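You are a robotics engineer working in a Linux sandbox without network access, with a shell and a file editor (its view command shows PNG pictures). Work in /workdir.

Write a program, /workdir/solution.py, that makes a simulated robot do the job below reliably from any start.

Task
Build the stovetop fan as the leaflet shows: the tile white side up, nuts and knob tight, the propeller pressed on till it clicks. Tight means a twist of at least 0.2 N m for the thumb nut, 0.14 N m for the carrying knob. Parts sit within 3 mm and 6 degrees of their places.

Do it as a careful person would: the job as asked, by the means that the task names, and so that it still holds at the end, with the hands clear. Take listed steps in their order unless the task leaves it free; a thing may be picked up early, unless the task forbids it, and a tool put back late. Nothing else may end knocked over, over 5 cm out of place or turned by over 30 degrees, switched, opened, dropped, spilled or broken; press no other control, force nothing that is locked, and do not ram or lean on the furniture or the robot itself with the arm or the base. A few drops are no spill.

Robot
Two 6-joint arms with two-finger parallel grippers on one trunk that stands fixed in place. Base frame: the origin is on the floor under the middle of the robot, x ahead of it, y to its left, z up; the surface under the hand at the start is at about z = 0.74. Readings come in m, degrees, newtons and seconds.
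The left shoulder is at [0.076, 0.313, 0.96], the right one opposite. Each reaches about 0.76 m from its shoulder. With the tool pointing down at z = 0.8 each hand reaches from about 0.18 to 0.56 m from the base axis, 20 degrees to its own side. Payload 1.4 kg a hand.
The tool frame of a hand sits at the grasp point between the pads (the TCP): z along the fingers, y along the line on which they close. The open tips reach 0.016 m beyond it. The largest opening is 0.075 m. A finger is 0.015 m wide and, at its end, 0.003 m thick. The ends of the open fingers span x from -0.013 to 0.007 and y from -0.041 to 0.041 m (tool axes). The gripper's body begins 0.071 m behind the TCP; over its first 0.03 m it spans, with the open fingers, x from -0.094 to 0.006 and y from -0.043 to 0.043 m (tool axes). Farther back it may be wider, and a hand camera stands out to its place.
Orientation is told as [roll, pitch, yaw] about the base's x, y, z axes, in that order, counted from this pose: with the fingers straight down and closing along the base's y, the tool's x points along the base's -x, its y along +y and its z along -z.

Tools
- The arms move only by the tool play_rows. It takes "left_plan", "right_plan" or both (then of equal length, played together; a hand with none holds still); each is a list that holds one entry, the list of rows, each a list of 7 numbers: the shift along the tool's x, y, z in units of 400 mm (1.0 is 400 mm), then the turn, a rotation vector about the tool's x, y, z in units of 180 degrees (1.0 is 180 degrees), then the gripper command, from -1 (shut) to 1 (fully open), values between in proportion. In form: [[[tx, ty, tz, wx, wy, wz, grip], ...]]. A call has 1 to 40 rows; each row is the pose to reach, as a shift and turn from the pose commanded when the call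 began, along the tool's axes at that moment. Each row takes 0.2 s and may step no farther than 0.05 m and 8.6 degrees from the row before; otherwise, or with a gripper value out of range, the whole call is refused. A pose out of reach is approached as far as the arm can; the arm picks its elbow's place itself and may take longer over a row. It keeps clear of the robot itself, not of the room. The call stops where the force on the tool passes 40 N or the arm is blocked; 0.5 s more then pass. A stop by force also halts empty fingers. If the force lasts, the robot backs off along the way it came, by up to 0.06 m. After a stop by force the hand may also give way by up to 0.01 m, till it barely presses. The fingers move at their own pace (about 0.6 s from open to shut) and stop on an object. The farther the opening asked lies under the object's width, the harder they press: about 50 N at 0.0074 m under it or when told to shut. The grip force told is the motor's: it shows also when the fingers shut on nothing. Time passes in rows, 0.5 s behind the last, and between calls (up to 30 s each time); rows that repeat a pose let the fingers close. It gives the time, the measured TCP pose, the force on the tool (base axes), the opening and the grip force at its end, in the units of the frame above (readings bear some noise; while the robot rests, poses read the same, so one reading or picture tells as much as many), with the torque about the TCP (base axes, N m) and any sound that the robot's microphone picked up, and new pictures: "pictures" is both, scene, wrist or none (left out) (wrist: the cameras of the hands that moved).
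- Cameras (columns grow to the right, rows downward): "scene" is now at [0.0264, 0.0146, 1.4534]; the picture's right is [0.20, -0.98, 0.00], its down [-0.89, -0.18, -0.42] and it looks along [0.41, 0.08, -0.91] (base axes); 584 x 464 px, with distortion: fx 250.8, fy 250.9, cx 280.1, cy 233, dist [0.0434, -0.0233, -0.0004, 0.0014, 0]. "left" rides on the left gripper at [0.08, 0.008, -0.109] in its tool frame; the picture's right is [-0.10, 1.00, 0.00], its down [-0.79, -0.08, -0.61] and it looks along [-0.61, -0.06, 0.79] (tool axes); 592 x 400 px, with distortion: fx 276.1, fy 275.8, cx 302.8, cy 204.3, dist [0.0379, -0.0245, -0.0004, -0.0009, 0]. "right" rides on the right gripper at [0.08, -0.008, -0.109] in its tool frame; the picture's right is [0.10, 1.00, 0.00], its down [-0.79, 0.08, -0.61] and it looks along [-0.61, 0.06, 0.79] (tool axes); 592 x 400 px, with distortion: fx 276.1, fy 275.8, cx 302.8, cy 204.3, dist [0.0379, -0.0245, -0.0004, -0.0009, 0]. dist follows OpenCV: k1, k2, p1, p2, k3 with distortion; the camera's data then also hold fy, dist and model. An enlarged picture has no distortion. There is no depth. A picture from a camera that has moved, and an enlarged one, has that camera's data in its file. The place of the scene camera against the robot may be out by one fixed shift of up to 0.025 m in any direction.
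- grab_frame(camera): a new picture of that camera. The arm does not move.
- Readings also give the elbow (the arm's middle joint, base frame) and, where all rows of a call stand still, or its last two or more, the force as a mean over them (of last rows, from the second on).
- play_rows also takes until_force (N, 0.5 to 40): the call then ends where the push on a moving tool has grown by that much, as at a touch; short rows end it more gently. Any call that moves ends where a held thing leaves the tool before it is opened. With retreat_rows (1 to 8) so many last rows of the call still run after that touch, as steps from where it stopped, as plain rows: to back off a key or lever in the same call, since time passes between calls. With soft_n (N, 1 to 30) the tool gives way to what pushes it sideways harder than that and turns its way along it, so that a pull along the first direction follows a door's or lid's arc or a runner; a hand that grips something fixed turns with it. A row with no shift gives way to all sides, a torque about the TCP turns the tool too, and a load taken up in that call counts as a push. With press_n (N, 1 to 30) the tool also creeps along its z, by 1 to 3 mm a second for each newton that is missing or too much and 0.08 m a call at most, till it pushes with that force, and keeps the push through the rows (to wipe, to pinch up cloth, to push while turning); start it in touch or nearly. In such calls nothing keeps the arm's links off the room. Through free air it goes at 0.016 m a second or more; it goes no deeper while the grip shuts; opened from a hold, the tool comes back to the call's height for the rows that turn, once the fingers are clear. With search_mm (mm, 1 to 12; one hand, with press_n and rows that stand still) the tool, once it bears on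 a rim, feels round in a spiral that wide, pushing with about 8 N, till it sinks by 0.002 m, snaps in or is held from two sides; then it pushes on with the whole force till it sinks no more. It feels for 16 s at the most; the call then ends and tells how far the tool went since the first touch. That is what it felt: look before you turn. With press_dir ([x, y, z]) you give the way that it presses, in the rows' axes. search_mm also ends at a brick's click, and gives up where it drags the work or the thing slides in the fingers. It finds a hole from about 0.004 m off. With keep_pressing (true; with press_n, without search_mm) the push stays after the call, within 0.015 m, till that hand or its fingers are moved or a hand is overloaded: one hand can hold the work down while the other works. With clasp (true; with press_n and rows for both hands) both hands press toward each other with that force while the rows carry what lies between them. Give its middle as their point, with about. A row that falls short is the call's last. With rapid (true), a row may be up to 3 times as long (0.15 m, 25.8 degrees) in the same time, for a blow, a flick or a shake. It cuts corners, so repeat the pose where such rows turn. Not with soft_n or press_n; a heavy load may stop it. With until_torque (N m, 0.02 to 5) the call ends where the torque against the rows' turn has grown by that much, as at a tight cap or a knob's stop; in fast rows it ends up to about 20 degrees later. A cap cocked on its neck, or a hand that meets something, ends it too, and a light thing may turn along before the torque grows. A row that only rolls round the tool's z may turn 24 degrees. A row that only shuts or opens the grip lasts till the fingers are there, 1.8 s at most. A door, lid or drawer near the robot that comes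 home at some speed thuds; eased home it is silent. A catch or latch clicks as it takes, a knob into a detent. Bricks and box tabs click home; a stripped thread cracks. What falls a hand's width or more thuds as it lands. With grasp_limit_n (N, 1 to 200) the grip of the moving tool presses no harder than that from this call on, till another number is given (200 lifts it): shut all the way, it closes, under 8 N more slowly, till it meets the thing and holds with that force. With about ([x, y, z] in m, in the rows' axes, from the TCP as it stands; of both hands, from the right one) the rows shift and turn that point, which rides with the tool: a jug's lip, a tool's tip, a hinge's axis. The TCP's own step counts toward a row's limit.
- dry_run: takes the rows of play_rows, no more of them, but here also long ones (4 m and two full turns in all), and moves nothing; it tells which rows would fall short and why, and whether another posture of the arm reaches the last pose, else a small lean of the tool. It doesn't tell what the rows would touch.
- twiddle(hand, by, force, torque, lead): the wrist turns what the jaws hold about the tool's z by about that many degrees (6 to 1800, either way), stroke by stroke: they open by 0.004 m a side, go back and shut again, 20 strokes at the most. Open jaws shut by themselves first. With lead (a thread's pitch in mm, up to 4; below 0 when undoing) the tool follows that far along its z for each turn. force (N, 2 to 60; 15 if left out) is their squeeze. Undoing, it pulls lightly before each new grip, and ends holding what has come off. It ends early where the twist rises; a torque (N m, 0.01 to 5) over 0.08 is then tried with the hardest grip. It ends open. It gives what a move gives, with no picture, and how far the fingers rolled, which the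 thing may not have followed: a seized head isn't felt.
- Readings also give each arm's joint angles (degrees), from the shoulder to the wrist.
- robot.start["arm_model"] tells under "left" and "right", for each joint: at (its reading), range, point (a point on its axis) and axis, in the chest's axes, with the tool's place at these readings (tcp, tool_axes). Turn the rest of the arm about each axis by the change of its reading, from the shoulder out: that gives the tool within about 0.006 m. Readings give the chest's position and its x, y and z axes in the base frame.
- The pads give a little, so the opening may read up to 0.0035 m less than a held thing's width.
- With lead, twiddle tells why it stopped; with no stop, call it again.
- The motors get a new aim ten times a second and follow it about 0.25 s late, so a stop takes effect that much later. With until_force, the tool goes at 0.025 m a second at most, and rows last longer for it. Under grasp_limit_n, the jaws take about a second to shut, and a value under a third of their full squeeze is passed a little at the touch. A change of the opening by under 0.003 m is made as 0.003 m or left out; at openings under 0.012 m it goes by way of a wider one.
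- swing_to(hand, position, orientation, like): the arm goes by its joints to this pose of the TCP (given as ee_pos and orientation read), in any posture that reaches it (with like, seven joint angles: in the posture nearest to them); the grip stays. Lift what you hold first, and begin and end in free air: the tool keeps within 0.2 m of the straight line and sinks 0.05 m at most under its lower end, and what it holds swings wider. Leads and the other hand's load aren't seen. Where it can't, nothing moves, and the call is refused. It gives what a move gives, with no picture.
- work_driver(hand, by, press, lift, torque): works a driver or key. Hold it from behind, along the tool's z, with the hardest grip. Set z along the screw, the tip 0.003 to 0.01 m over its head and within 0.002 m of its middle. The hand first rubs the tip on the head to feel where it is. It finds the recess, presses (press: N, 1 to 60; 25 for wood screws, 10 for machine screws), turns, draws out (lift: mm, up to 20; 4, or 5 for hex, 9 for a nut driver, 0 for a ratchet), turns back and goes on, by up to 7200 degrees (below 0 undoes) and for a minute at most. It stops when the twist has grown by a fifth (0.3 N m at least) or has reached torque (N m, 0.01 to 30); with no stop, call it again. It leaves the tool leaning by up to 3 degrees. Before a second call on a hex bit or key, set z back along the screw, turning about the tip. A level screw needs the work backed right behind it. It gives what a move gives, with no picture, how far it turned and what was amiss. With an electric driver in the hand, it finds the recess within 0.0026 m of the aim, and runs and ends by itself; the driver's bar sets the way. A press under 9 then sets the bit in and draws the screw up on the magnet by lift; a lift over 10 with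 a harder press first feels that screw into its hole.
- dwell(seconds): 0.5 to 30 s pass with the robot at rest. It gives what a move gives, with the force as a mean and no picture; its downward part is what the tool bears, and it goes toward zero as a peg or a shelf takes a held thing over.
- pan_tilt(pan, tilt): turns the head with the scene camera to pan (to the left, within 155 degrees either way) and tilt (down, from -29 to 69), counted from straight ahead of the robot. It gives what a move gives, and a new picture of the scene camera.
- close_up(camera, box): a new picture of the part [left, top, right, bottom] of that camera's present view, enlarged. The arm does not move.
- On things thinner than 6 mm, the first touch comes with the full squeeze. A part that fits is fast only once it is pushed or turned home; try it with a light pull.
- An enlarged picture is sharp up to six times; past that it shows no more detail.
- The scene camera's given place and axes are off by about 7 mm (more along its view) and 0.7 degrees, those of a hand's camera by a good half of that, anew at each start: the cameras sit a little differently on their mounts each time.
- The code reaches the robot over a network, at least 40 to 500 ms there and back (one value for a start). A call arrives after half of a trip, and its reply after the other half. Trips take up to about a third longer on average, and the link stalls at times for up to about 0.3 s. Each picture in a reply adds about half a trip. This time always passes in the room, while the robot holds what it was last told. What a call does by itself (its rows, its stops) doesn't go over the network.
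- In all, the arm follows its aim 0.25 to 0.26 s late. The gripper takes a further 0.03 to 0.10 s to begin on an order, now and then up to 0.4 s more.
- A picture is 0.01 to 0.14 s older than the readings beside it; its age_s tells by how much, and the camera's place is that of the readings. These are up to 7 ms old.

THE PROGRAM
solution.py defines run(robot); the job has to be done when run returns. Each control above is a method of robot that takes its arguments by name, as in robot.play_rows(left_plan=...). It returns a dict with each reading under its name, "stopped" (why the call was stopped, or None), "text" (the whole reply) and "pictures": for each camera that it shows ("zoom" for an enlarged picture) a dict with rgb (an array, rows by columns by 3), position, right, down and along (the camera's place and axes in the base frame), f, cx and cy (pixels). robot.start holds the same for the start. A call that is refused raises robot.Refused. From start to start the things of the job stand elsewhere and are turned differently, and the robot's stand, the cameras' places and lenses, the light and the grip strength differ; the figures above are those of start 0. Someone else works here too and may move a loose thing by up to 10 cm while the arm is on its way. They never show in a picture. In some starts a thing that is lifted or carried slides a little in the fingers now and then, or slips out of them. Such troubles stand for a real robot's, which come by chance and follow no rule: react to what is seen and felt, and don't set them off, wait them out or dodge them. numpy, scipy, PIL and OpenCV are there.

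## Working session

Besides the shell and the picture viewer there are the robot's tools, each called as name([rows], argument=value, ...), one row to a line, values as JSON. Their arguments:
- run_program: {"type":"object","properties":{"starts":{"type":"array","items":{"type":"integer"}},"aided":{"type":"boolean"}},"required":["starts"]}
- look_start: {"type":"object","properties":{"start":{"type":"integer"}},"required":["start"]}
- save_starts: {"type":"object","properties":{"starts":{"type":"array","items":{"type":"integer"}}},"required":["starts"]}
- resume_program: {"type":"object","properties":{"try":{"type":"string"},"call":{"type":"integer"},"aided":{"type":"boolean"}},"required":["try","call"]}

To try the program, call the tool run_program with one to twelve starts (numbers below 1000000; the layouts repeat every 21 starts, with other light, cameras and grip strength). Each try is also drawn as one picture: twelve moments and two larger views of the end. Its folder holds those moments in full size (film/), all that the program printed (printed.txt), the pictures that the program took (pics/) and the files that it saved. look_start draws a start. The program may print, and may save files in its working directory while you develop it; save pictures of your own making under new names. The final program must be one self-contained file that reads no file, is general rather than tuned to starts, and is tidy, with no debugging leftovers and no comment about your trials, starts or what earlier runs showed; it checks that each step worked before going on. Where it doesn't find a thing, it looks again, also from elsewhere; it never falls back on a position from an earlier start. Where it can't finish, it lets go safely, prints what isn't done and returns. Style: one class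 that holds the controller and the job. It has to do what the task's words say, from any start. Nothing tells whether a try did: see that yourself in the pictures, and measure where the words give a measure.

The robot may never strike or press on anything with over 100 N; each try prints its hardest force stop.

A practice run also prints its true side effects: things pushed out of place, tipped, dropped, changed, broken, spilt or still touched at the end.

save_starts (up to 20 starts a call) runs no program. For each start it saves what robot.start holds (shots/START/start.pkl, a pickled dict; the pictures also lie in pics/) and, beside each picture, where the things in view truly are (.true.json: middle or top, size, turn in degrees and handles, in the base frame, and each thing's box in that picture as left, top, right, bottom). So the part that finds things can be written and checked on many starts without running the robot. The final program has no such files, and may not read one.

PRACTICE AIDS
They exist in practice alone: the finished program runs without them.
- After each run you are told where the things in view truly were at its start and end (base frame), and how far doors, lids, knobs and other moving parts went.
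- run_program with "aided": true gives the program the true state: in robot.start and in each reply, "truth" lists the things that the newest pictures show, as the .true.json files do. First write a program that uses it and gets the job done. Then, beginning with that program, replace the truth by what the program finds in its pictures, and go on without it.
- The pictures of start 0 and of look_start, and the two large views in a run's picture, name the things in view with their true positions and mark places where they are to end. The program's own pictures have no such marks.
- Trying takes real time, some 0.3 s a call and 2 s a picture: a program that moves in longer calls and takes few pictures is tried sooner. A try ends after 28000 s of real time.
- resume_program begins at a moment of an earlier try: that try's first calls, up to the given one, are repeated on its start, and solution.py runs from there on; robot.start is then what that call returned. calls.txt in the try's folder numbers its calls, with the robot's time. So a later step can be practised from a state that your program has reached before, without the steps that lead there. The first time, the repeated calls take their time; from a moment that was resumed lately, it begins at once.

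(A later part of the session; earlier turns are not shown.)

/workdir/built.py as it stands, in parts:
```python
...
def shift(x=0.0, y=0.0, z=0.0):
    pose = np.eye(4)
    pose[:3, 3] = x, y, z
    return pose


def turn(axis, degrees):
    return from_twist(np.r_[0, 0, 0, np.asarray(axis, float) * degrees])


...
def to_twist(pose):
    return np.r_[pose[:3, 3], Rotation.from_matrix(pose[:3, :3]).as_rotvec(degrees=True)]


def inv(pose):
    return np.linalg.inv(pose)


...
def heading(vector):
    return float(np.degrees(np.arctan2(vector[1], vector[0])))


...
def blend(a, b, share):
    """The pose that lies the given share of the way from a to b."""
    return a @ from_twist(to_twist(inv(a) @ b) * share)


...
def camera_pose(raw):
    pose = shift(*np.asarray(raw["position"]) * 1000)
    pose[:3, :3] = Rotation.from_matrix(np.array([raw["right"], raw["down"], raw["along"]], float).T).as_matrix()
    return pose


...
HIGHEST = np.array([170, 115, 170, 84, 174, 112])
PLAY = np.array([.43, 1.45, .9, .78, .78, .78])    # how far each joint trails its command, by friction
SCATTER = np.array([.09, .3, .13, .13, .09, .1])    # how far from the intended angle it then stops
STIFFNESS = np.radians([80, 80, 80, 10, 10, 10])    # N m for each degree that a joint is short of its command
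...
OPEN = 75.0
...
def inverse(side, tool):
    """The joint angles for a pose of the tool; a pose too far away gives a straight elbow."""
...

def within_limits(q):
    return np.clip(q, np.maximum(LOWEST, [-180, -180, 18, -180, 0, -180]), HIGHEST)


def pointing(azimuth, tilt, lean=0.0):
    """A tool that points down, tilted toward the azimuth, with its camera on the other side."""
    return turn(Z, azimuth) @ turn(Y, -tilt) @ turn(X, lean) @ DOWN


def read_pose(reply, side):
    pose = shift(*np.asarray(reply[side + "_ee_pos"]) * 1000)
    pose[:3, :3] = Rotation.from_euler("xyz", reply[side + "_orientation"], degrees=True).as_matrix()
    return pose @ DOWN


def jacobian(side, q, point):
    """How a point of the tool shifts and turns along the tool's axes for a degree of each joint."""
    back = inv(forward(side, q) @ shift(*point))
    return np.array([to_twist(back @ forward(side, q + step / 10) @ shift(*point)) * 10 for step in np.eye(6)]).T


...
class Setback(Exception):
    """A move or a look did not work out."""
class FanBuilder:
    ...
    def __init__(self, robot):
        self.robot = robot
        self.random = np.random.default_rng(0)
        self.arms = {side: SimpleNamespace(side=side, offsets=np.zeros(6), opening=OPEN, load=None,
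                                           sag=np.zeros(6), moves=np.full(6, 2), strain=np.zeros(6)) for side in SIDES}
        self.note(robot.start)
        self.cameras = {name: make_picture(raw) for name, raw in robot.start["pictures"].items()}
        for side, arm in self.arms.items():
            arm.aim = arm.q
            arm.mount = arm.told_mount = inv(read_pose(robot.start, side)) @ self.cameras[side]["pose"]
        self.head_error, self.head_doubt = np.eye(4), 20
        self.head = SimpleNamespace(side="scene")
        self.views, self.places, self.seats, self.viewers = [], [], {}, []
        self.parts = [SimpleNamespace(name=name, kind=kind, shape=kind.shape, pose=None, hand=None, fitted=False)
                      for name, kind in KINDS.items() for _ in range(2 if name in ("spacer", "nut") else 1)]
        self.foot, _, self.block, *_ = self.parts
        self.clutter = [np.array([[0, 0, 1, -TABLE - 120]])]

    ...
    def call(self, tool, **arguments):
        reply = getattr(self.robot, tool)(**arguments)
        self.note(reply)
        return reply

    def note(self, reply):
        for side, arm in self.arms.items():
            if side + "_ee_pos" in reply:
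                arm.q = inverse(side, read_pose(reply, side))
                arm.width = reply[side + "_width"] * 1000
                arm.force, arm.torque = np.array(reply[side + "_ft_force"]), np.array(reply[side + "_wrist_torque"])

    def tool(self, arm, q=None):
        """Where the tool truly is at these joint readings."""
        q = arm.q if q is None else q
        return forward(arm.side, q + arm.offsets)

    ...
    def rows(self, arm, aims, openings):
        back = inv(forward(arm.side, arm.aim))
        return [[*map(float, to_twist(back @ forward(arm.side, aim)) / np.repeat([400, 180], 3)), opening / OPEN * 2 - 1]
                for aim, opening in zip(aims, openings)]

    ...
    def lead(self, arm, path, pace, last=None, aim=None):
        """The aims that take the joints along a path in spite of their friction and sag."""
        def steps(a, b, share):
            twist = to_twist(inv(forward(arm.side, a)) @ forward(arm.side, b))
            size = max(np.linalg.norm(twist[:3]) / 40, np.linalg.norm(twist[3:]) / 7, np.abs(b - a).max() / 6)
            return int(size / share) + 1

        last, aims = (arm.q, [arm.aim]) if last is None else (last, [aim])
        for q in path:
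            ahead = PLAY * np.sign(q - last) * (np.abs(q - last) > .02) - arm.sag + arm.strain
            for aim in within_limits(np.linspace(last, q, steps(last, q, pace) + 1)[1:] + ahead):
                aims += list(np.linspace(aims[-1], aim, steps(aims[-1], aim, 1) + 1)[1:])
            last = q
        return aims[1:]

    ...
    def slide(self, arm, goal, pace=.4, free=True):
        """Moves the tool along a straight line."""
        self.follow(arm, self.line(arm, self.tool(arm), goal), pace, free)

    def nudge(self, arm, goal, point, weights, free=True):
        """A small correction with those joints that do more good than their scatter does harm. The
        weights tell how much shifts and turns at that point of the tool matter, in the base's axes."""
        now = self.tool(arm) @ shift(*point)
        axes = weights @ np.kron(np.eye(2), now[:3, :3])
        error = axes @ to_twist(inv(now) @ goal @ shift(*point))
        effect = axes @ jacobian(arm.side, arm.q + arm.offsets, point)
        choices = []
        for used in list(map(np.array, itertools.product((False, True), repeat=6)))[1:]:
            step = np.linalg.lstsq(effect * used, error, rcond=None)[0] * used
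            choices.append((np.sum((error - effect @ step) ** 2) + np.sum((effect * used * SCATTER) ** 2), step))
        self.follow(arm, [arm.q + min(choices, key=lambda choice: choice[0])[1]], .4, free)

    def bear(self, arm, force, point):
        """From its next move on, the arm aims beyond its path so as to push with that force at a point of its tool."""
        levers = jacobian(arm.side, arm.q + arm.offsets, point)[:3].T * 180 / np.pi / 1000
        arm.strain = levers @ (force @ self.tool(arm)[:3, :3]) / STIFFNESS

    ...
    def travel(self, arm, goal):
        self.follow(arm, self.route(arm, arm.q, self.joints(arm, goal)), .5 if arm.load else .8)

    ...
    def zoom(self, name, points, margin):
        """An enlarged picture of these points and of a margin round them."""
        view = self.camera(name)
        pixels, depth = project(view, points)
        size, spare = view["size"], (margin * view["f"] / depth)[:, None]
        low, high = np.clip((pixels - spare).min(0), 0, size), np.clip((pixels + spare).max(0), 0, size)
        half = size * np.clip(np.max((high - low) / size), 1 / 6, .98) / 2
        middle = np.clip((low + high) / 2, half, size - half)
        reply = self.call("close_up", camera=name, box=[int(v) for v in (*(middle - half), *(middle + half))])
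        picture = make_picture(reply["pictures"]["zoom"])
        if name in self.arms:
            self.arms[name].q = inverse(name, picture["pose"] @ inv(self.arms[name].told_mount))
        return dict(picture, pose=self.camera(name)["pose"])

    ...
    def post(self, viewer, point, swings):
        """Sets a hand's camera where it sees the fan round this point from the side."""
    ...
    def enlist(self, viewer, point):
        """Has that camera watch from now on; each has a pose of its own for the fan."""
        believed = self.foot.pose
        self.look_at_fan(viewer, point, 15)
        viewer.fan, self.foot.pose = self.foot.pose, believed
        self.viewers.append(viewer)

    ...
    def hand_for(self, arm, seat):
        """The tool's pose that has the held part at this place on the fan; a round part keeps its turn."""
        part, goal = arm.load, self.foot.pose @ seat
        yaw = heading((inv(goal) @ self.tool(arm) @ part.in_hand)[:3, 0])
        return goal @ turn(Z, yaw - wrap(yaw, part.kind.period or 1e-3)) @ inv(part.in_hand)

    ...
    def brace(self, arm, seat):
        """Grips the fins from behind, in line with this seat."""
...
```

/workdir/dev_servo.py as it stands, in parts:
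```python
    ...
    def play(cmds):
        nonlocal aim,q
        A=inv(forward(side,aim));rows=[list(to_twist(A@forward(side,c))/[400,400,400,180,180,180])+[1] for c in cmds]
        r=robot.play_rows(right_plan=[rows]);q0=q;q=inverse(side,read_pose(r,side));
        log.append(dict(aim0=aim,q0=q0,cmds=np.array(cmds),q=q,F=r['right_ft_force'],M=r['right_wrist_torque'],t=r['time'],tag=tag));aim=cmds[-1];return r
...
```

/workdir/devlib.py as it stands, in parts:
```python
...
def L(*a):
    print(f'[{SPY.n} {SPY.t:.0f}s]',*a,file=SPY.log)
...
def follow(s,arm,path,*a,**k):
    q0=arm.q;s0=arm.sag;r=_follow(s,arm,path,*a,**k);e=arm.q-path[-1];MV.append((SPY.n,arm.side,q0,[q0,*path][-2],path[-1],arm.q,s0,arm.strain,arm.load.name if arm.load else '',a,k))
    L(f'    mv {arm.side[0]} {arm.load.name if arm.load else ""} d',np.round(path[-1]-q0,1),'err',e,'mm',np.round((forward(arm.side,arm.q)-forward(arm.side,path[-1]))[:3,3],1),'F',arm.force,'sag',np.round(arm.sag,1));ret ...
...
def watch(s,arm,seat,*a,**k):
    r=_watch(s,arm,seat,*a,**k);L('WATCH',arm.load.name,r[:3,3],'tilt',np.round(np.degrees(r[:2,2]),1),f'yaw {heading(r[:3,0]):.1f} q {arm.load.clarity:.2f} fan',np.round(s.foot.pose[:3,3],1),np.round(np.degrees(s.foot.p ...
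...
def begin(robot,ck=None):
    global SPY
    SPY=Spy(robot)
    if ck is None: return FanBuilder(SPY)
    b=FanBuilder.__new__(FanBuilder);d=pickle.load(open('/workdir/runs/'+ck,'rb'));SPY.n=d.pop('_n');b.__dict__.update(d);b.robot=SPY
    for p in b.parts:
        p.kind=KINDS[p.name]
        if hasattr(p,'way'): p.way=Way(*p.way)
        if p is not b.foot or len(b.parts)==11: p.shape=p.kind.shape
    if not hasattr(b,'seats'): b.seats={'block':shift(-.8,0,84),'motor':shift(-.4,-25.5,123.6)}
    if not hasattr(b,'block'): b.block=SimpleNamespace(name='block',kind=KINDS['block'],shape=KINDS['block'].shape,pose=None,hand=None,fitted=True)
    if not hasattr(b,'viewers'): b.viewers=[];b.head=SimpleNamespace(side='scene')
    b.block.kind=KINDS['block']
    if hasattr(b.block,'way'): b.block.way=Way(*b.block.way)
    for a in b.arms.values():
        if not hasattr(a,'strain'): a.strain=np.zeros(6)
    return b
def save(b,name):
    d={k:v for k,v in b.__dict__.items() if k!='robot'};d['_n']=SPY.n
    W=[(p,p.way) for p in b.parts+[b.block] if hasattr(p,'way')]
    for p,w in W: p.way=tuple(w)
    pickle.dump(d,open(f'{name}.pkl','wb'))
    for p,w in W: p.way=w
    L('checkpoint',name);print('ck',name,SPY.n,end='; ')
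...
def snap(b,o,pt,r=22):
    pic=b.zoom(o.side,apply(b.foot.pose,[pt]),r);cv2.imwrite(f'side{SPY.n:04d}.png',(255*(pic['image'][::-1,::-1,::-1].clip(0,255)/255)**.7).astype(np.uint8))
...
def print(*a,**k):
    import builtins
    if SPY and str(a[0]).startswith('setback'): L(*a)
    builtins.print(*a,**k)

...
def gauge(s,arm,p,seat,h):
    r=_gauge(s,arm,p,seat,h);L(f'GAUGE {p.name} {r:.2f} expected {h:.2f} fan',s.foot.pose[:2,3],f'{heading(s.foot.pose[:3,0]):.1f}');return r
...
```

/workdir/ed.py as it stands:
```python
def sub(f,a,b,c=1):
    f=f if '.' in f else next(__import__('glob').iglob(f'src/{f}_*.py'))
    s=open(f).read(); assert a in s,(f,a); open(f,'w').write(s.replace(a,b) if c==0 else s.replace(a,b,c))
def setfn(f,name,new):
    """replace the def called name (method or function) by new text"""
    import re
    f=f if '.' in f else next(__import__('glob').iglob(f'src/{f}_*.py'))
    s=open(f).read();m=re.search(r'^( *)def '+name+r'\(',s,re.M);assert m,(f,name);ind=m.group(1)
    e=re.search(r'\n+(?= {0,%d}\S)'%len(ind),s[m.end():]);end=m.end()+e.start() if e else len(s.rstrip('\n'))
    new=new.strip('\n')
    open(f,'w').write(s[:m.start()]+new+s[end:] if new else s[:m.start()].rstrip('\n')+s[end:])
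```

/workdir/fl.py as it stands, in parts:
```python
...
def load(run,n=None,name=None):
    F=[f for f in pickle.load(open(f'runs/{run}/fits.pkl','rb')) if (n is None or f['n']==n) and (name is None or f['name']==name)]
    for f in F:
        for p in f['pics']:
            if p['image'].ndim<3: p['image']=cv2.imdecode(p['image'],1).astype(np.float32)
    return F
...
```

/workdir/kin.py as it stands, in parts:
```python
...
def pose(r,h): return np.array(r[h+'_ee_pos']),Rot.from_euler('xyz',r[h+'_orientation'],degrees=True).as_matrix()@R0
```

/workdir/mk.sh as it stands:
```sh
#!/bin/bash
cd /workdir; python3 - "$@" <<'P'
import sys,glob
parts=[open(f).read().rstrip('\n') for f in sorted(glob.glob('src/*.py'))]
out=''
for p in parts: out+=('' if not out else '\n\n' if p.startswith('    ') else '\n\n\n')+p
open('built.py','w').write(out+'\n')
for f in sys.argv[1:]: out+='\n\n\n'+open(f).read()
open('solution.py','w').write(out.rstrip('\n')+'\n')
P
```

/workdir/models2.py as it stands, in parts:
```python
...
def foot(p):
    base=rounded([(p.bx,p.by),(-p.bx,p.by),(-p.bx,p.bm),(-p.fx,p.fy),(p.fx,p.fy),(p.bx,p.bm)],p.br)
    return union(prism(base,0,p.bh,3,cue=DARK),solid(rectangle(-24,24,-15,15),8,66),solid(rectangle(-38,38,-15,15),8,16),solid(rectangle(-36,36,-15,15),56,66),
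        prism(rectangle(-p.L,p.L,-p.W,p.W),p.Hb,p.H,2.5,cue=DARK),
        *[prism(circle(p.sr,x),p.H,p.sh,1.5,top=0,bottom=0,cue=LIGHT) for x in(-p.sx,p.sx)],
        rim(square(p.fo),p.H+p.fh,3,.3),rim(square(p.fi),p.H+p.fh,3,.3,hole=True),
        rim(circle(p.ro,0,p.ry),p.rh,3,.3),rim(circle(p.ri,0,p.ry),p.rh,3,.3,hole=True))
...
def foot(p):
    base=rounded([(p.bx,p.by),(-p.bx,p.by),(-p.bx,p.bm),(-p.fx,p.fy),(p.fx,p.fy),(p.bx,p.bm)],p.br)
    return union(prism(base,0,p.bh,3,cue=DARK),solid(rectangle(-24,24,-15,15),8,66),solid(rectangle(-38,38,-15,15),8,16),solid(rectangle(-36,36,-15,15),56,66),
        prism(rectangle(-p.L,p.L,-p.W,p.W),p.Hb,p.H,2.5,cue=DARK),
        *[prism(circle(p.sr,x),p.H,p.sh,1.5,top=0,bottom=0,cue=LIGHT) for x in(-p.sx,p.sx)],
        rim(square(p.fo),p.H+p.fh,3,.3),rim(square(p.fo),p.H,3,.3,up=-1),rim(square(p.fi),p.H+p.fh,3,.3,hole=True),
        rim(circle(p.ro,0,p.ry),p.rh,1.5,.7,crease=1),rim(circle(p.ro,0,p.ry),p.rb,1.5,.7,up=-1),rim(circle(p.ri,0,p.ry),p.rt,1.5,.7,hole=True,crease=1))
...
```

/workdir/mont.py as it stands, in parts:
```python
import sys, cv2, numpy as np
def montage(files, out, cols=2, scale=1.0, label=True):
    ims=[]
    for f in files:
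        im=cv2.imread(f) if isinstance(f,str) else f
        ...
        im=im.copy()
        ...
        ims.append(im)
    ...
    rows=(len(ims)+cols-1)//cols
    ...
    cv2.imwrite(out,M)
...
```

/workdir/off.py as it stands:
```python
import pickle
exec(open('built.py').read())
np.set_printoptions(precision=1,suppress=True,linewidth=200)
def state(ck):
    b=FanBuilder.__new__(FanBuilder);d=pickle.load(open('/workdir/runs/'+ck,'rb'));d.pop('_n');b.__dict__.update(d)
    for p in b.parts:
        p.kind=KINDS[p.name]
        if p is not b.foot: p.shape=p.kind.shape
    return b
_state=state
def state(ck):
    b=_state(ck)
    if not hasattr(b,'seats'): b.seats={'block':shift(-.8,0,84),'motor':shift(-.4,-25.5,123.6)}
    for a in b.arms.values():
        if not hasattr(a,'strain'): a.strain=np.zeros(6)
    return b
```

```bash
cd /workdir; cat > dev_b.py <<'E'
@guarded
def run(robot):
    b=begin(robot,'051_start1/over.pkl');b.note(robot.start)
    f=b.front;rng=np.random.default_rng(1);D=[]
    seat=b.seats['motor']@shift(0,-31.5,15)@turn(X,90)
    b.slide(f,b.hand_for(f,seat@shift(z=30)))
    f.sag=np.array([0,.4,.2,.9,0,0])
    def precise(a): b.zoom(a.side,b.tool(a)[None,:3,3],10)
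    for a,n in ((f,45),(b.rear,45)):
        if a is b.rear: b.travel(a,shift(400,250,850)@pointing(-20,0))
        precise(a);q0=a.q.copy()
        for k in range(n):
            d=(q0+rng.uniform(-1,1,6)*[.7,.7,.7,1.2,1.2,1.5]-a.q)*(rng.random(6)<.55);q1=a.q
            b.follow(a,[q1+d],.4,False);rough=a.q;precise(a);D.append((a.side,d,a.q-q1-d,a.sag,rough-a.q))
    pickle.dump(D,open('D.pkl','wb'))
E
./mk.sh devlib.py dev_b.py; cat > t2.py <<'E'
import pickle,numpy as np,sys
np.set_printoptions(precision=2,suppress=True,linewidth=200)
D=pickle.load(open(sys.argv[1],'rb'));PLAY=np.array([.43, 1.45, .9, .78, .78, .78])
for s in ('right','left'):
    d,e,sag,r=[np.array([x[i] for x in D if x[0]==s]) for i in (1,2,3,4)]
    print(s,'sag',sag[0],'read noise',r.std(0))
    for j in range(6):
        o=f'J{j+1}'
        for nm,m in (('up',d[:,j]>.3),('up small',(d[:,j]>.02)&(d[:,j]<=.3)),('down',d[:,j]<-.3),('down small',(d[:,j]<-.02)&(d[:,j]>=-.3)),('hold',np.abs(d[:,j])<=.02)):
            o+=f' | {nm} {e[m,j].mean():.2f}±{e[m,j].std():.2f} ({m.sum()})' if m.any() else ' | -'
        print(o)
E
```

```text
(no output)
```

resume_program(try="051_start1", call=1405)

```text
start 1: the program ran to its end; ended at 2692 s after 184 calls; force stops 0; side effects: fan wheel is still touched; picture: runs/055_start1/film.png
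truly, at the start (base frame, m): fan foot middle [0.314, -0.025, 0.791], turned -60.0 degrees; round thermometer middle [0.57, -0.135, 0.747], turned -151.0 degrees; thermo tile middle [0.479, 0.093, 0.745], turned -38.0 degrees; finned block middle [0.587, 0.217, 0.79], turned -105.0 degrees; fan motor middle [0.453, -0.207, 0.755], turned -101.0 degrees; insulating spacer middle [0.545, 0.029, 0.745], turned 3.0 degrees; insulating spacer middle [0.477, 0.157, 0.745], turned 69.0 degrees; thumb nut middle [0.508, -0.279, 0.747], turned -176.0 degrees; thumb nut middle [0.381, -0.318, 0.747], turned 40.0 degrees; carrying knob middle [0.672, -0.027, 0.754], turned -23.0 degrees; propeller middle [0.539, -0.455, 0.755], turned 47.0 degrees
truly, at the end (base frame, m): fan foot middle [0.303, 0.054, 0.791], turned -3.0 degrees; round thermometer middle [0.301, 0.014, 0.755], turned -98.0 degrees; finned block middle [0.303, 0.068, 0.874], turned -3.0 degrees; fan motor middle [0.301, 0.023, 0.878], turned -3.0 degrees; insulating spacer middle [0.244, 0.075, 0.819], turned -17.0 degrees; insulating spacer middle [0.364, 0.069, 0.819], turned 54.0 degrees; thumb nut middle [0.363, 0.069, 0.838], turned -175.0 degrees; thumb nut middle [0.243, 0.075, 0.838], turned 158.0 degrees; carrying knob middle [0.303, 0.071, 0.93], turned 41.0 degrees; propeller middle [0.305, -0.032, 0.88], turned -75.0 degrees
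```

```bash
cd /workdir; python3 t2.py runs/055_start1/D.pkl
```

```text
right sag [0.  0.4 0.2 0.9 0.  0. ] read noise [0.05 0.09 0.04 0.13 0.08 0.06]
J1 | up -0.33±0.15 (15) | up small -0.18±0.07 (3) | down -0.30±0.23 (5) | down small -0.05±0.20 (4) | hold -0.10±0.10 (18)
J2 | up -0.24±0.48 (15) | up small -0.09±0.06 (3) | down -0.55±0.66 (8) | down small -0.61±0.15 (2) | hold -0.07±0.14 (17)
J3 | up 0.11±0.14 (9) | up small 0.04±0.16 (5) | down -0.15±0.21 (10) | down small -0.18±0.00 (1) | hold 0.00±0.05 (20)
J4 | up -0.82±0.41 (7) | up small 0.25±0.77 (3) | down 0.41±0.36 (12) | down small -0.08±0.00 (1) | hold -0.10±0.24 (22)
J5 | up -0.24±0.25 (13) | - | down -0.14±0.28 (9) | down small -0.10±0.08 (5) | hold -0.01±0.07 (18)
J6 | up -0.16±0.16 (10) | up small 0.48±0.00 (1) | down 0.29±0.19 (13) | down small 0.13±0.05 (3) | hold -0.00±0.05 (18)
left sag [ 0.42  0.11  0.58 -0.26  0.09  0.29] read noise [0.03 0.05 0.07 0.05 0.03 0.04]
J1 | up -0.33±0.11 (14) | up small -0.19±0.06 (6) | down -0.30±0.11 (4) | down small -0.12±0.06 (3) | hold -0.06±0.08 (18)
J2 | up -0.08±0.02 (3) | up small 0.05±0.04 (2) | down 0.38±0.17 (8) | down small 0.10±0.06 (5) | hold 0.00±0.04 (27)
J3 | up -0.42±0.24 (13) | up small -0.16±0.06 (4) | down -0.40±0.27 (5) | down small -0.15±0.21 (3) | hold -0.01±0.06 (20)
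J4 | up -0.04±0.26 (14) | up small 0.11±0.00 (1) | down -0.02±0.22 (15) | down small -0.21±0.00 (1) | hold 0.00±0.03 (14)
J5 | up -0.09±0.11 (8) | up small 0.05±0.03 (2) | down -0.06±0.11 (7) | down small -0.06±0.13 (3) | hold -0.00±0.04 (25)
J6 | up -0.19±0.14 (8) | - | down -0.00±0.13 (10) | down small 0.11±0.06 (3) | hold -0.01±0.03 (24)
```

```bash
cd /workdir; python3 - <<'E'
from ed import *
sub('k','''            ahead = PLAY * np.sign(q - last)''','''            ahead = play(q) * np.sign(q - last)''')
sub('e','''def within_limits(''','''def play(q):
    """How far each joint trails its command, by friction; the wrist's grows with the weight on it."""
    return np.array([.43, 1.45, .9, .72 + .65 * abs(np.sin(np.radians(q[1:4].sum()))), .78, .82])


def within_limits(''')
sub('e','''PLAY = np.array([.43, 1.45, .9, .78, .78, .78])    # how far each joint trails its command, by friction
SCATTER = np.array([.09, .3, .13, .13, .09, .1])    # how far from the intended angle it then stops''','''SCATTER = np.array([.09, .3, .13, .13, .09, .1])    # how far from the intended angle each joint stops''')
sub('k','def nudge(self, arm, goal, point, weights, free=True):','def nudge(self, arm, goal, point, weights, free=True, movable=1):')
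sub('k','''effect = axes @ jacobian(arm.side, arm.q + arm.offsets, point)''','''effect = axes @ jacobian(arm.side, arm.q + arm.offsets, point) * movable''')
E
cat >> src/o_z_pressing.py <<'E'

    def thread_on(self, arm, seat, rise):
        """Steers the held part onto its shaft. The joints that bear no weight advance it most surely."""
        point = arm.load.in_hand[:3, 3]
        self.slide(arm, self.hand_for(arm, seat @ shift(z=rise + 7)))
        for _ in range(50):
            x, y, z = self.watch(arm, seat)[:3, 3]
            if z < rise - 3.5:
                return
            weights = np.diag([1, 1, .4, .4, .4, .2]) @ np.kron(np.eye(2), (self.foot.pose @ seat)[:3, :3].T)
            if np.hypot(x, y) < .9 + max(0, z - rise - 3) / 2 or z < rise - 1.5:
                self.nudge(arm, self.hand_for(arm, seat @ shift(z=z - 4)), point, weights, z > rise + 4, [1, 0, 0, 0, 1, 1])
            else:
                self.nudge(arm, self.hand_for(arm, seat @ shift(z=max(z, rise + 2.5))), point, weights)
        raise Setback(f"the {arm.load.name} does not go on its shaft")
E
cat > dev_b.py <<'E'
@guarded
def run(robot):
    b=begin(robot,'051_start1/over.pkl');b.note(robot.start)
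    r=b.rear;f=b.front
    p=f.load;seat=b.seats['motor']@shift(0,-31.5,15)@turn(X,90)
    pt=p.in_hand[:3,3];entry=seat@shift(z=16)
    b.post(r,entry[:3,3],np.array([55,45,35]));b.enlist(b.head,entry[:3,3])
    b.watch(f,seat,15)
    n=[0];w=b.watch
    def lim(*a,**k):
        n[0]+=1
        if n[0]>16: raise Setback('enough')
        return w(*a,**k)
    b.watch=lim
    try: b.thread_on(f,seat,11.8)
    except Setback as e: L(e)
    del b.watch
    snap(b,r,[0,-62,138],25)
    save(b,'touch')
E
./mk.sh devlib.py dev_b.py
```

```text
(no output)
```

resume_program(try="051_start1", call=1405)

```text
start 1: the program ran to its end; ended at 2596 s after 108 calls; force stops 0; side effects: fan wheel is still touched; picture: runs/056_start1/film.png
truly, at the start (base frame, m): fan foot middle [0.314, -0.025, 0.791], turned -60.0 degrees; round thermometer middle [0.57, -0.135, 0.747], turned -151.0 degrees; thermo tile middle [0.479, 0.093, 0.745], turned -38.0 degrees; finned block middle [0.587, 0.217, 0.79], turned -105.0 degrees; fan motor middle [0.453, -0.207, 0.755], turned -101.0 degrees; insulating spacer middle [0.545, 0.029, 0.745], turned 3.0 degrees; insulating spacer middle [0.477, 0.157, 0.745], turned 69.0 degrees; thumb nut middle [0.508, -0.279, 0.747], turned -176.0 degrees; thumb nut middle [0.381, -0.318, 0.747], turned 40.0 degrees; carrying knob middle [0.672, -0.027, 0.754], turned -23.0 degrees; propeller middle [0.539, -0.455, 0.755], turned 47.0 degrees
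truly, at the end (base frame, m): fan foot middle [0.303, 0.054, 0.791], turned -3.0 degrees; finned block middle [0.303, 0.068, 0.874], turned -3.0 degrees; fan motor middle [0.301, 0.024, 0.879], turned -3.0 degrees; insulating spacer middle [0.244, 0.075, 0.819], turned -17.0 degrees; insulating spacer middle [0.364, 0.069, 0.819], turned 54.0 degrees; thumb nut middle [0.363, 0.069, 0.838], turned -175.0 degrees; thumb nut middle [0.243, 0.075, 0.838], turned 158.0 degrees; carrying knob middle [0.303, 0.071, 0.93], turned 41.0 degrees; propeller middle [0.299, -0.01, 0.879], turned 169.0 degrees
ck touch 1513;
```

```bash
cd /workdir; grep "WATCH\|  mv\|ODD\|Error\|Setback" runs/056_start1/log.txt | cut -c1-190
```

```text
[1406 2508s]     mv l  d [135.4  12.8  -4.6 -11.1  27.7  64.6] err [-0.14  0.58 -0.56  0.34 -0.49 -0.25] mm [-0.3 -1.1 -0.8] F [ 0.1 -1.3 -0.8] sag [ 0.   0.6  0.3 -0.2 -0.2 -0. ]
[1415 2508s] WATCH propeller [-0.23 -3.58 36.64] tilt [-0.8  1. ] yaw 89.3 q 0.63 fan [296.9  61.1 740.8] [0.3 0.6]
[1416 2519s]     mv r propeller d [ 3.6  2.3 -1.9 -3.4  2.6  2.3] err [-0.17 -1.03 -0.32  1.47  0.16  0.25] mm [ 2.1 -0.2  2.2] F [ 0.2  0.7 -1.6] sag [ 0.   0.8  0.5  0.2 -0.1 -0.4]
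[1421 2519s] WATCH propeller [ 2.23  0.9  20.36] tilt [-0.3  0. ] yaw 89.7 q 0.62 fan [296.3  60.7 741.2] [0.3 0.2]
[1422 2523s]     mv r propeller d [1.3 0.  0.  0.  1.4 0. ] err [-0.14 -0.33 -0.3   0.52 -0.03 -0.08] mm [1.9 0.1 1.4] F [ 0.5 -0.9 -3.3] sag [ 0.   0.8  0.5  0.2 -0.1 -0.4]
[1427 2523s] WATCH propeller [ 1.77  0.87 17.25] tilt [-0.6  0.2] yaw 90.0 q 0.63 fan [295.9  60.5 741.1] [ 0.3 -0. ]
[1428 2528s]     mv r propeller d [ 1.3  0.   0.   0.   1.4 -0.3] err [-0.28 -0.27 -0.24  0.47 -0.06  0.19] mm [ 1.9 -0.5  1. ] F [ 1.5 -0.1 -2.6] sag [ 0.   0.8  0.5  0.2 -0.1 -0.4]
[1433 2528s] WATCH propeller [ 1.84  2.64 14.53] tilt [-1.2  0.2] yaw 89.6 q 0.63 fan [296.4  60.3 739.1] [0.9 0. ]
[1434 2533s]     mv r propeller d [ 0.   0.   0.   1.  -0.5 -1.7] err [-0.15 -0.7  -0.29  1.26  0.06  0.46] mm [ 1.2 -0.2  1. ] F [0.5 0.6 0.1] sag [-0.1  0.5  0.3  0.8 -0.1  0.1]
[1439 2533s] WATCH propeller [-0.69 -1.47 15.36] tilt [-0.4  1. ] yaw 90.3 q 0.63 fan [297.1  60.2 741.3] [0.3 0.3]
[1440 2538s]     mv r propeller d [ 0.   0.   0.  -0.5  0.   0. ] err [ 0.06 -0.42 -0.25  0.13  0.06 -0.15] mm [1.5 1.  2.8] F [ 0.3  0.6 -2.6] sag [-0.1  0.3  0.2  0.8 -0.   0. ]
[1445 2538s] WATCH propeller [ 0.72  1.97 14.89] tilt [-0.3  0.5] yaw 91.2 q 0.65 fan [297.4  60.4 741.8] [0.3 0.4]
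[1446 2542s]     mv r propeller d [0.  0.  0.  0.6 0.  0. ] err [ 0.14 -0.03 -0.24  0.13  0.16 -0.09] mm [0.9 1.  0.6] F [ 1.  -0.6 -2.5] sag [-0.1  0.3  0.2  0.9  0.  -0. ]
[1451 2542s] WATCH propeller [ 0.35  0.54 15.08] tilt [-0.7  0.6] yaw 90.2 q 0.64 fan [298.8  59.7 741.4] [1.  0.2]
[1452 2547s]     mv r propeller d [ 1.2  0.   0.   0.   1.5 -1.6] err [-0.21 -0.24 -0.23  0.48 -0.35 -0.05] mm [ 0.9 -0.2  0.9] F [ 0.5  1.2 -2. ] sag [-0.1  0.3  0.2  0.9  0.  -0. ]
[1457 2547s] WATCH propeller [ 1.13  0.37 13.33] tilt [-0.9  0.8] yaw 91.8 q 0.67 fan [297.2  60.3 741.1] [1.  0.1]
[1458 2552s]     mv r propeller d [0.  0.  0.  0.  0.  1.6] err [-0.14 -0.04 -0.35  0.06 -0.04 -0.13] mm [2.3 0.4 1.4] F [0.2 0.6 0.9] sag [-0.1  0.3  0.   0.9  0.  -0. ]
[1463 2552s] WATCH propeller [ 0.52  1.49 12.98] tilt [-1.1  0.5] yaw 90.5 q 0.66 fan [298.9  59.5 741.1] [1.1 0.1]
[1464 2557s]     mv r propeller d [ 0.   0.   0.   0.5  0.  -0.2] err [ 0.09 -0.11 -0.32 -0.01  0.1   0.11] mm [1.4 1.2 1.8] F [-0.5  0.4 -0.7] sag [-0.1  0.3 -0.1  0.9  0.  -0. ]
[1469 2557s] WATCH propeller [ 0.79  1.38 13.1 ] tilt [-1.1  0.5] yaw 90.6 q 0.65 fan [298.8  59.  740.9] [ 1.1 -0. ]
[1470 2562s]     mv r propeller d [0.  0.  0.  0.4 0.  0.3] err [ 0.14 -0.19 -0.27  0.09  0.17  0.02] mm [1.2 1.2 1.8] F [ 0.5  1.2 -1.2] sag [-0.   0.2 -0.2  0.9  0.1 -0. ]
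[1475 2562s] WATCH propeller [ 0.62  1.19 13.24] tilt [-1.2  0.5] yaw 90.2 q 0.66 fan [298.7  59.6 741.5] [1.  0.2]
[1476 2566s]     mv r propeller d [0.  0.  0.  0.4 0.  0.1] err [ 0.09 -0.03 -0.2   0.13  0.11  0.13] mm [0.7 0.8 0.5] F [ 0.3  1.7 -1.6] sag [-0.   0.2 -0.2  1.   0.1 -0. ]
[1481 2566s] WATCH propeller [ 0.06  0.17 13.61] tilt [-1.3  0.7] yaw 89.6 q 0.64 fan [299.2  59.4 741.3] [1.1 0.2]
[1482 2571s]     mv r propeller d [ 1.1  0.   0.   0.   1.2 -2.7] err [-0.28 -0.09 -0.17  0.21 -0.3   0.38] mm [ 0.9 -0.5  0.6] F [ 0.9  0.8 -1.5] sag [-0.   0.2 -0.2  1.   0.1 -0. ]
[1487 2571s] WATCH propeller [ 2.    0.09 12.77] tilt [-1.4  1. ] yaw 92.4 q 0.67 fan [296.2  60.2 741.3] [ 0.8 -0.1]
[1488 2576s]     mv r propeller d [-0.6  0.   0.   0.  -1.   2.5] err [-0.16  0.   -0.24  0.25 -0.12 -0.09] mm [ 1.4 -0.1  0.3] F [ 0.4  0.  -1.8] sag [-0.1  0.2 -0.3  1.   0.1 -0.1]
[1493 2576s] WATCH propeller [-0.5   0.6  14.08] tilt [-1.   0.7] yaw 90.1 q 0.64 fan [297.4  60.  741.4] [0.6 0.3]
[1494 2581s]     mv r propeller d [ 1.2  0.   0.   0.   1.6 -2.1] err [-0.17 -0.07 -0.3   0.41 -0.3   0.51] mm [0.7 0.2 0.3] F [ 1.2  0.6 -0.8] sag [-0.1  0.2 -0.3  1.   0.1 -0.1]
[1499 2581s] WATCH propeller [ 0.73 -0.15 12.23] tilt [-1.5  0.9] yaw 91.5 q 0.66 fan [296.6  60.7 741.3] [0.8 0.2]
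[1500 2586s]     mv r propeller d [ 1.   0.   0.   0.   0.8 -2.2] err [-0.27 -0.17 -0.24  0.37 -0.21  0.38] mm [ 1.3 -0.3  0.7] F [ 0.7  0.2 -1.6] sag [-0.1  0.2 -0.3  1.   0.1 -0.1]
[1505 2586s] WATCH propeller [ 0.61 -0.42 10.54] tilt [-1.1  1.2] yaw 94.1 q 0.68 fan [295.2  60.3 741.6] [0.1 0.1]
[1506 2591s]     mv r propeller d [ 0.8  0.   0.   0.   0.7 -1.7] err [-0.24 -0.3  -0.25  0.55 -0.21  0.28] mm [ 1.2 -0.2  0.9] F [ 0.3  1.  -1.8] sag [-0.1  0.2 -0.3  1.   0.1 -0.1]
[1511 2591s] WATCH propeller [ 0.03 -0.07  9.71] tilt [-0.9  1.3] yaw 96.0 q 0.69 fan [294.7  60.7 741.9] [-0.4  0.1]
[1512 2595s]     mv r propeller d [ 0.8  0.   0.   0.   1.  -0.8] err [-0.33 -0.03 -0.25  0.29 -0.59 -0.04] mm [ 0.9 -0.3  0.5] F [ 1.6  0.  -2.9] sag [-0.1  0.2 -0.3  1.   0.1 -0.1]
```

```bash
cd /workdir; cat > t.py <<'E'
from off import *
np.set_printoptions(precision=3)
D=pickle.load(open('runs/055_start1/D.pkl','rb'))
for s in ('right','left'): print(s,np.mean([x[4] for x in D if x[0]==s],0))
b=state('051_start1/over.pkl')
for a in b.arms.values(): print(to_twist(a.told_mount))
import glob
for f in sorted(glob.glob('shots/*/start.pkl'))[:8]:
    st=pickle.load(open(f,'rb'))
    print(f,*[to_twist(inv(read_pose(st,s))@camera_pose(st['pictures'][s])) for s in ('left','right')])
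print({k:v for k,v in st['pictures']['left'].items() if k!='rgb'},st['left_ee_pos'],st['left_orientation'])
E
python3 t.py
```

```text
right [ 0.154 -0.103 -0.24   0.346  0.121 -0.045]
left [ 0.015  0.012 -0.04   0.016  0.039 -0.032]
[  80.047    7.905 -110.299  -28.443  -31.358   91.808]
[  80.484   -8.096 -108.541  -30.592  -27.656   81.056]
shots/0/start.pkl [  80.201    7.542 -110.195  -28.499  -31.453   91.766] [  79.699   -8.628 -108.303  -30.57   -27.739   81.122]
shots/1/start.pkl [  80.047    7.905 -110.299  -28.443  -31.358   91.808] [  80.484   -8.096 -108.541  -30.592  -27.656   81.056]
shots/10/start.pkl [  80.024    7.938 -110.271  -28.429  -31.357   91.812] [  80.186   -8.247 -108.58   -30.624  -27.766   81.111]
shots/1000/start.pkl [  77.779    7.416 -107.258  -28.413  -31.389   91.718] [  80.589   -7.91  -108.401  -30.493  -27.789   81.039]
shots/11/start.pkl [  80.242    7.806 -110.44   -28.483  -31.441   91.614] [  79.553   -8.29  -108.333  -30.615  -27.753   80.997]
shots/12/start.pkl [  80.39     7.728 -110.274  -28.36   -31.38    91.706] [  80.426   -8.159 -108.333  -30.452  -27.669   81.084]
shots/13/start.pkl [  80.16     7.727 -110.367  -28.502  -31.399   91.761] [  79.757   -7.845 -108.298  -30.57   -27.795   81.034]
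shots/14/start.pkl [  79.945    8.129 -110.245  -28.389  -31.412   91.66 ] [  80.126   -7.558 -108.341  -30.517  -27.713   81.009]
{'position': array([0.184, 0.468, 1.087]), 'right': array([0.084, 0.997, 0.002]), 'down': array([ 0.8  , -0.069,  0.597]), 'along': array([ 0.595, -0.049, -0.803]), 'f': 276.1, 'cx': 302.8, 'cy': 204.3, 'fy': 275.8, 'dist': array([ 0.038, -0.025, -0.   , -0.001,  0.   ]), 'model': 'radial', 'age_s': 0.045} [0.262, 0.4616, 0.9757] [0.3, 1.1, 0.7]
```

```bash
cd /workdir; python3 - <<'E'
from ed import *
sub('l','''        if name in self.arms:
            self.arms[name].q = inverse(name, picture["pose"] @ inv(self.arms[name].told_mount))
''','''        if name in self.arms:    # the camera's given pose tells the joint angles with less noise than the readings
            arm = self.arms[name]
            arm.looks += 1
            arm.told_mount = blend(arm.told_mount, inv(arm.read) @ picture["pose"], 1 / min(arm.looks, 40))
            arm.q = inverse(name, picture["pose"] @ inv(arm.told_mount))
''')
sub('k','''                arm.q = inverse(side, read_pose(reply, side))
''','''                arm.read = read_pose(reply, side)
                arm.q = inverse(side, arm.read)
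''')
sub('k','inv(read_pose(robot.start, side)) @','inv(arm.read) @')
sub('k','opening=OPEN, load=None,','opening=OPEN, load=None, looks=1,')
sub('devlib.py',"        if not hasattr(a,'strain')","        if not hasattr(a,'looks'): a.looks=1\n        if not hasattr(a,'strain')")
E
cat > dev_b.py <<'E'
@guarded
def run(robot):
    b=begin(robot,'056_start1/touch.pkl');b.note(robot.start)
    r=b.rear;f=b.front
    p=f.load;seat=b.seats['motor']@shift(0,-31.5,15)@turn(X,90)
    pt=p.in_hand[:3,3]
    b.watch(f,seat)
    for k in range(3):
        z=b.watch(f,seat)[2,3]
        weights = np.diag([1, 1, .4, .4, .4, .2]) @ np.kron(np.eye(2), (b.foot.pose @ seat)[:3, :3].T)
        b.nudge(f,b.hand_for(f,seat@shift(z=z-4)),pt,weights,False,[1,0,0,0,1,0])
    b.watch(f,seat);L('fan by side',r.fan[:3,3],heading(r.fan[:3,0]),'told',to_twist(f.told_mount))
    snap(b,r,[0,-62,138],25)
    keep=b.foot.pose;b.foot.pose=r.fan;b.viewers.remove(r)
    b.brace(r,seat);b.foot.pose=keep
    b.watch(f,seat,15)
    save(b,'braced')
    for F in (10,15,20,25,30,35,40):
        plans={}
        for a,s in ((f,1),(r,-1)):
            b.bear(a,s*F*b.foot.pose[:3,1],[0,0,10]);plans[a.side+'_plan']=[b.rows(a,[a.q+a.strain],[0])]
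        t=b.robot.dry_run(**plans);L(F,f.strain,r.strain,t['text'][:400])
E
./mk.sh devlib.py dev_b.py
```

```text
(no output)
```

resume_program(try="056_start1", call=1513)

```text
start 1: the program ran to its end; ended at 2642 s after 48 calls; force stops 0; side effects: fan sink is still touched; fan wheel is still touched; picture: runs/057_start1/film.png
truly, at the start (base frame, m): fan foot middle [0.314, -0.025, 0.791], turned -60.0 degrees; round thermometer middle [0.57, -0.135, 0.747], turned -151.0 degrees; thermo tile middle [0.479, 0.093, 0.745], turned -38.0 degrees; finned block middle [0.587, 0.217, 0.79], turned -105.0 degrees; fan motor middle [0.453, -0.207, 0.755], turned -101.0 degrees; insulating spacer middle [0.545, 0.029, 0.745], turned 3.0 degrees; insulating spacer middle [0.477, 0.157, 0.745], turned 69.0 degrees; thumb nut middle [0.508, -0.279, 0.747], turned -176.0 degrees; thumb nut middle [0.381, -0.318, 0.747], turned 40.0 degrees; carrying knob middle [0.672, -0.027, 0.754], turned -23.0 degrees; propeller middle [0.539, -0.455, 0.755], turned 47.0 degrees
truly, at the end (base frame, m): fan foot middle [0.303, 0.054, 0.791], turned -3.0 degrees; round thermometer middle [0.301, 0.014, 0.755], turned -98.0 degrees; finned block middle [0.303, 0.068, 0.874], turned -3.0 degrees; fan motor middle [0.301, 0.024, 0.879], turned -3.0 degrees; insulating spacer middle [0.244, 0.075, 0.819], turned -17.0 degrees; insulating spacer middle [0.364, 0.069, 0.819], turned 54.0 degrees; thumb nut middle [0.364, 0.069, 0.838], turned -175.0 degrees; thumb nut middle [0.244, 0.075, 0.838], turned 158.0 degrees; carrying knob middle [0.303, 0.071, 0.93], turned 41.0 degrees; propeller middle [0.299, -0.011, 0.88], turned 169.0 degrees
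ck braced 1554;
```

```bash
cd /workdir; grep -v "  fit" runs/057_start1/log.txt | cut -c1-330; python3 mont.py tmp/m.png 3 1 runs/057_start1/side* $(ls runs/057_start1/fits/*prop* | tail -1) runs/057_start1/film/11*
```

```text
[1518 0s] WATCH propeller [-0.23  0.2   9.07] tilt [-0.9  1.4] yaw 97.1 q 0.71 fan [294.4  61.7 741.7] [-0.6  0.2]
[1523 0s] WATCH propeller [ 0.15 -0.46  9.14] tilt [-0.8  1.5] yaw 96.7 q 0.71 fan [295.   61.9 742.4] [-0.3  0.2]
[1524 2604s]     mv r propeller d [0.5 0.  0.  0.  0.7 0. ] err [-0.27  0.01 -0.04  0.07 -0.52 -0.02] mm [-0.1 -0.6  0.1] F [ 1.5  0.3 -1.4] sag [-0.1  0.2 -0.3  1.   0.1 -0.1]
[1529 2604s] WATCH propeller [ 0.12 -0.97  8.66] tilt [-0.7  1.5] yaw 96.6 q 0.68 fan [294.7  61.7 742.4] [-0.1  0. ]
[1530 2608s]     mv r propeller d [ 0.   0.   0.   0.  -0.1  0. ] err [-0.24 -0.05  0.    0.04  0.07 -0.01] mm [ 1.3 -1.   0.1] F [ 0.2  0.7 -2.9] sag [-0.1  0.2 -0.3  1.   0.1 -0.1]
[1535 2608s] WATCH propeller [ 0.18 -0.93  8.71] tilt [-0.7  1.4] yaw 96.5 q 0.70 fan [296.   60.9 742.9] [-0.1  0.1]
[1536 2613s]     mv r propeller d [ 0.   0.   0.   0.  -0.2  0. ] err [-0.12 -0.08  0.02  0.13  0.01 -0.11] mm [ 0.5 -0.6 -0. ] F [-0.1  1.1 -2.9] sag [-0.1  0.2 -0.3  1.   0.1 -0.1]
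[1541 2613s] WATCH propeller [ 0.35 -0.9   8.99] tilt [-0.6  1.4] yaw 96.7 q 0.69 fan [295.7  60.6 743. ] [-0.3  0. ]
[1541 2613s] fan by side [295.47  59.34 741.27] -2.9266230104718973 told [  80.93   -7.37 -109.51  -30.57  -27.7    81.1 ]
[1545 2630s]     mv l  d [ -68.2    3.5   26.7  -30.4  -97.2 -140.8] err [ 0.16 -0.49  0.55 -1.01  1.54  0.86] mm [ 0.7  1.9 -3. ] F [ 0.1 -0.7 -0.5] sag [ 0.1  0.4  0.6 -0.7  0.6  0.4]
[1548 2636s]     mv l  d [  8.4  -0.4   3.5 -18.5   1.9  17. ] err [-0.    0.14  0.16 -0.87 -0.61  0.56] mm [-0.2 -1.2  0.9] F [ 0.9 -0.6 -1.3] sag [ 0.1  0.4  0.6 -0.7  0.6  0.4]
[1554 2638s] WATCH propeller [-6.63 14.15 10.33] tilt [-0.9  1.5] yaw 98.0 q 0.71 fan [299.8  62.4 728.8] [-1.5  0.7]
[1554 2638s] checkpoint braced
[1555 2638s] ODD dry_run {'every row is in reach': ''}
[1555 2638s] 10 [ 1.5  -0.34 -1.33 -2.79 -2.34  0.03] [ 1.76 -0.11 -0.5  -1.92 -4.76 -0.01] every row is in reach
[1556 2638s] ODD dry_run {'every row is in reach': ''}
[1556 2638s] 15 [ 2.25 -0.5  -1.99 -4.19 -3.5   0.05] [ 2.65 -0.16 -0.76 -2.89 -7.15 -0.02] every row is in reach
[1557 2638s] ODD dry_run {'every row is in reach': ''}
[1557 2638s] 20 [ 3.   -0.67 -2.65 -5.59 -4.67  0.07] [ 3.53 -0.21 -1.01 -3.85 -9.53 -0.03] every row is in reach
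[1558 2638s] ODD dry_run {'every row is in reach': ''}
[1558 2638s] 25 [ 3.75 -0.84 -3.32 -6.99 -5.84  0.08] [  4.41  -0.27  -1.26  -4.81 -11.91  -0.04] every row is in reach
[1559 2638s] ODD dry_run {'every row is in reach': ''}
[1559 2638s] 30 [ 4.5  -1.01 -3.98 -8.38 -7.01  0.1 ] [  5.29  -0.32  -1.51  -5.77 -14.29  -0.04] every row is in reach
[1560 2638s] ODD dry_run {'every row is in reach': ''}
[1560 2638s] 35 [ 5.26 -1.18 -4.64 -9.78 -8.18  0.12] [  6.17  -0.38  -1.76  -6.74 -16.68  -0.05] every row is in reach
[1561 2638s] ODD dry_run {'every row is in reach': ''}
[1561 2638s] 40 [  6.01  -1.35  -5.31 -11.18  -9.35   0.14] [  7.06  -0.43  -2.01  -7.7  -19.06  -0.06] every row is in reach
```

View /workdir/tmp/m.png

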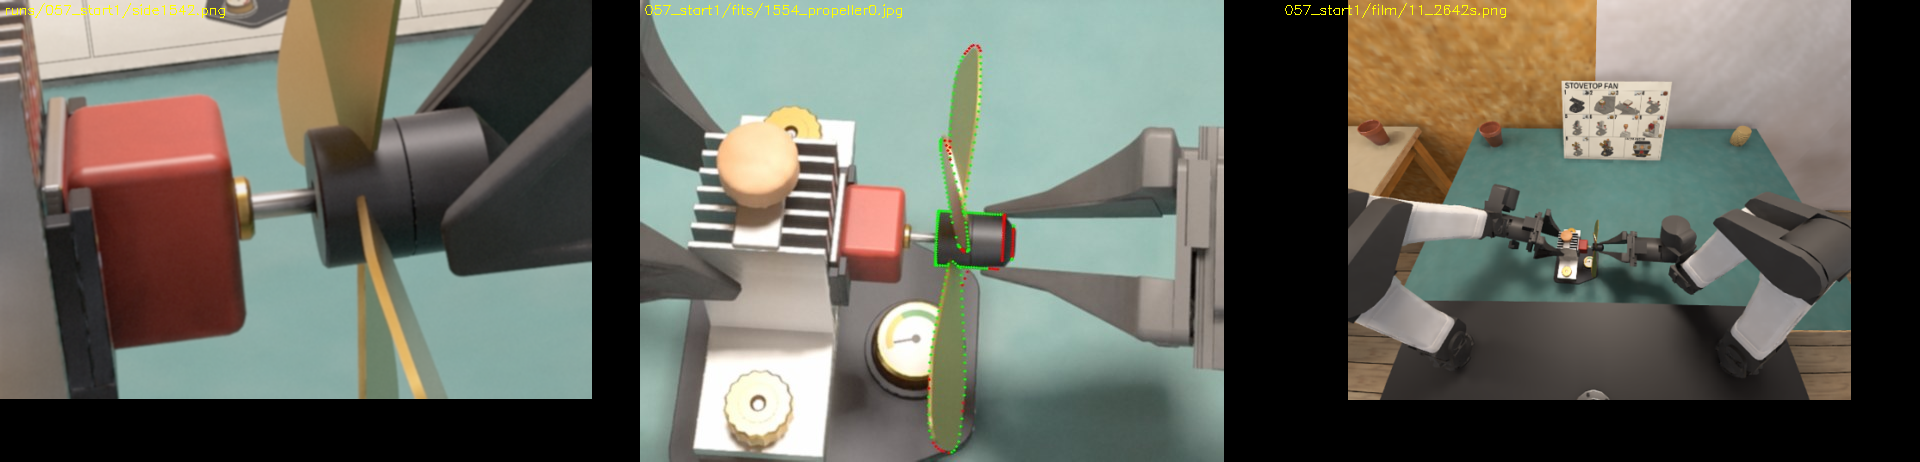

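```bash
cd /workdir; python3 - <<'E'
from ed import *
sub('l','1 / min(arm.looks, 40)','1 / min(arm.looks, 12)')
sub('src/o_z_pressing.py','''                self.nudge(arm, self.hand_for(arm, seat @ shift(z=z - 4)), point, weights, z > rise + 4, [1, 0, 0, 0, 1, 1])
''','''                goal = shift(*-weights[:3, :3].T @ [x, y, 10]) @ self.tool(arm)
                self.nudge(arm, goal, point, weights, z > rise + 4, [1, 0, 0, 0, 1, 1])
'''.replace('-weights[:3, :3].T @ [x, y, 10]','-axes @ [x, y, 4]'))
sub('src/o_z_pressing.py','''            weights = np.diag([1, 1, .4, .4, .4, .2]) @ np.kron(np.eye(2), (self.foot.pose @ seat)[:3, :3].T)
''','''            axes = (self.foot.pose @ seat)[:3, :3]
            weights = np.diag([1, 1, .5, .4, .4, .2]) @ np.kron(np.eye(2), axes.T)
''')
E
cat >> src/o_z_pressing.py <<'E'

    def squeeze(self, stances, force):
        """Both hands push toward each other along the fan's axis, from these joint angles."""
        plans = {}
        for arm, sign in ((self.front, 1), (self.rear, -1)):
            self.bear(arm, sign * force * self.foot.pose[:3, 1], [0, 0, 10])
            aim = within_limits(stances[arm.side] - arm.sag + arm.strain)
            plans[arm.side + "_plan"] = [self.rows(arm, [*np.linspace(arm.aim, aim, 9)[1:], aim, aim], [0] * 10)]
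            arm.aim = aim
        reply = self.call("play_rows", **plans)
        if reply["stopped"]:
            for arm in self.arms.values():
                arm.aim = arm.q
        return reply
E
cat > dev_b.py <<'E'
@guarded
def run(robot):
    b=begin(robot,'057_start1/braced.pkl');b.note(robot.start)
    r=b.rear;f=b.front
    p=f.load;seat=b.seats['motor']@shift(0,-31.5,15)@turn(X,90)
    seat=seat@turn(Z,heading((inv(b.foot.pose@seat)@b.tool(f)@p.in_hand)[:3,0]))
    b.foot.pose=b.head.fan;h=b.gauge(b.head,p,seat,9)
    st={s:a.q for s,a in b.arms.items()}
    for F in (4,8,12,16,20,24,28,32,36,40,44):
        rep=b.squeeze(st,F)
        L('F',F,f.force,r.force,'dq',f.q-st['right'],r.q-st['left'],'w',f.width,r.width)
        h=b.gauge(b.head,p,seat,h)
        if rep['stopped'] or h<0.5: break
    L(rep['text'])
    save(b,'pressed')
E
./mk.sh devlib.py dev_b.py
```

```text
(no output)
```

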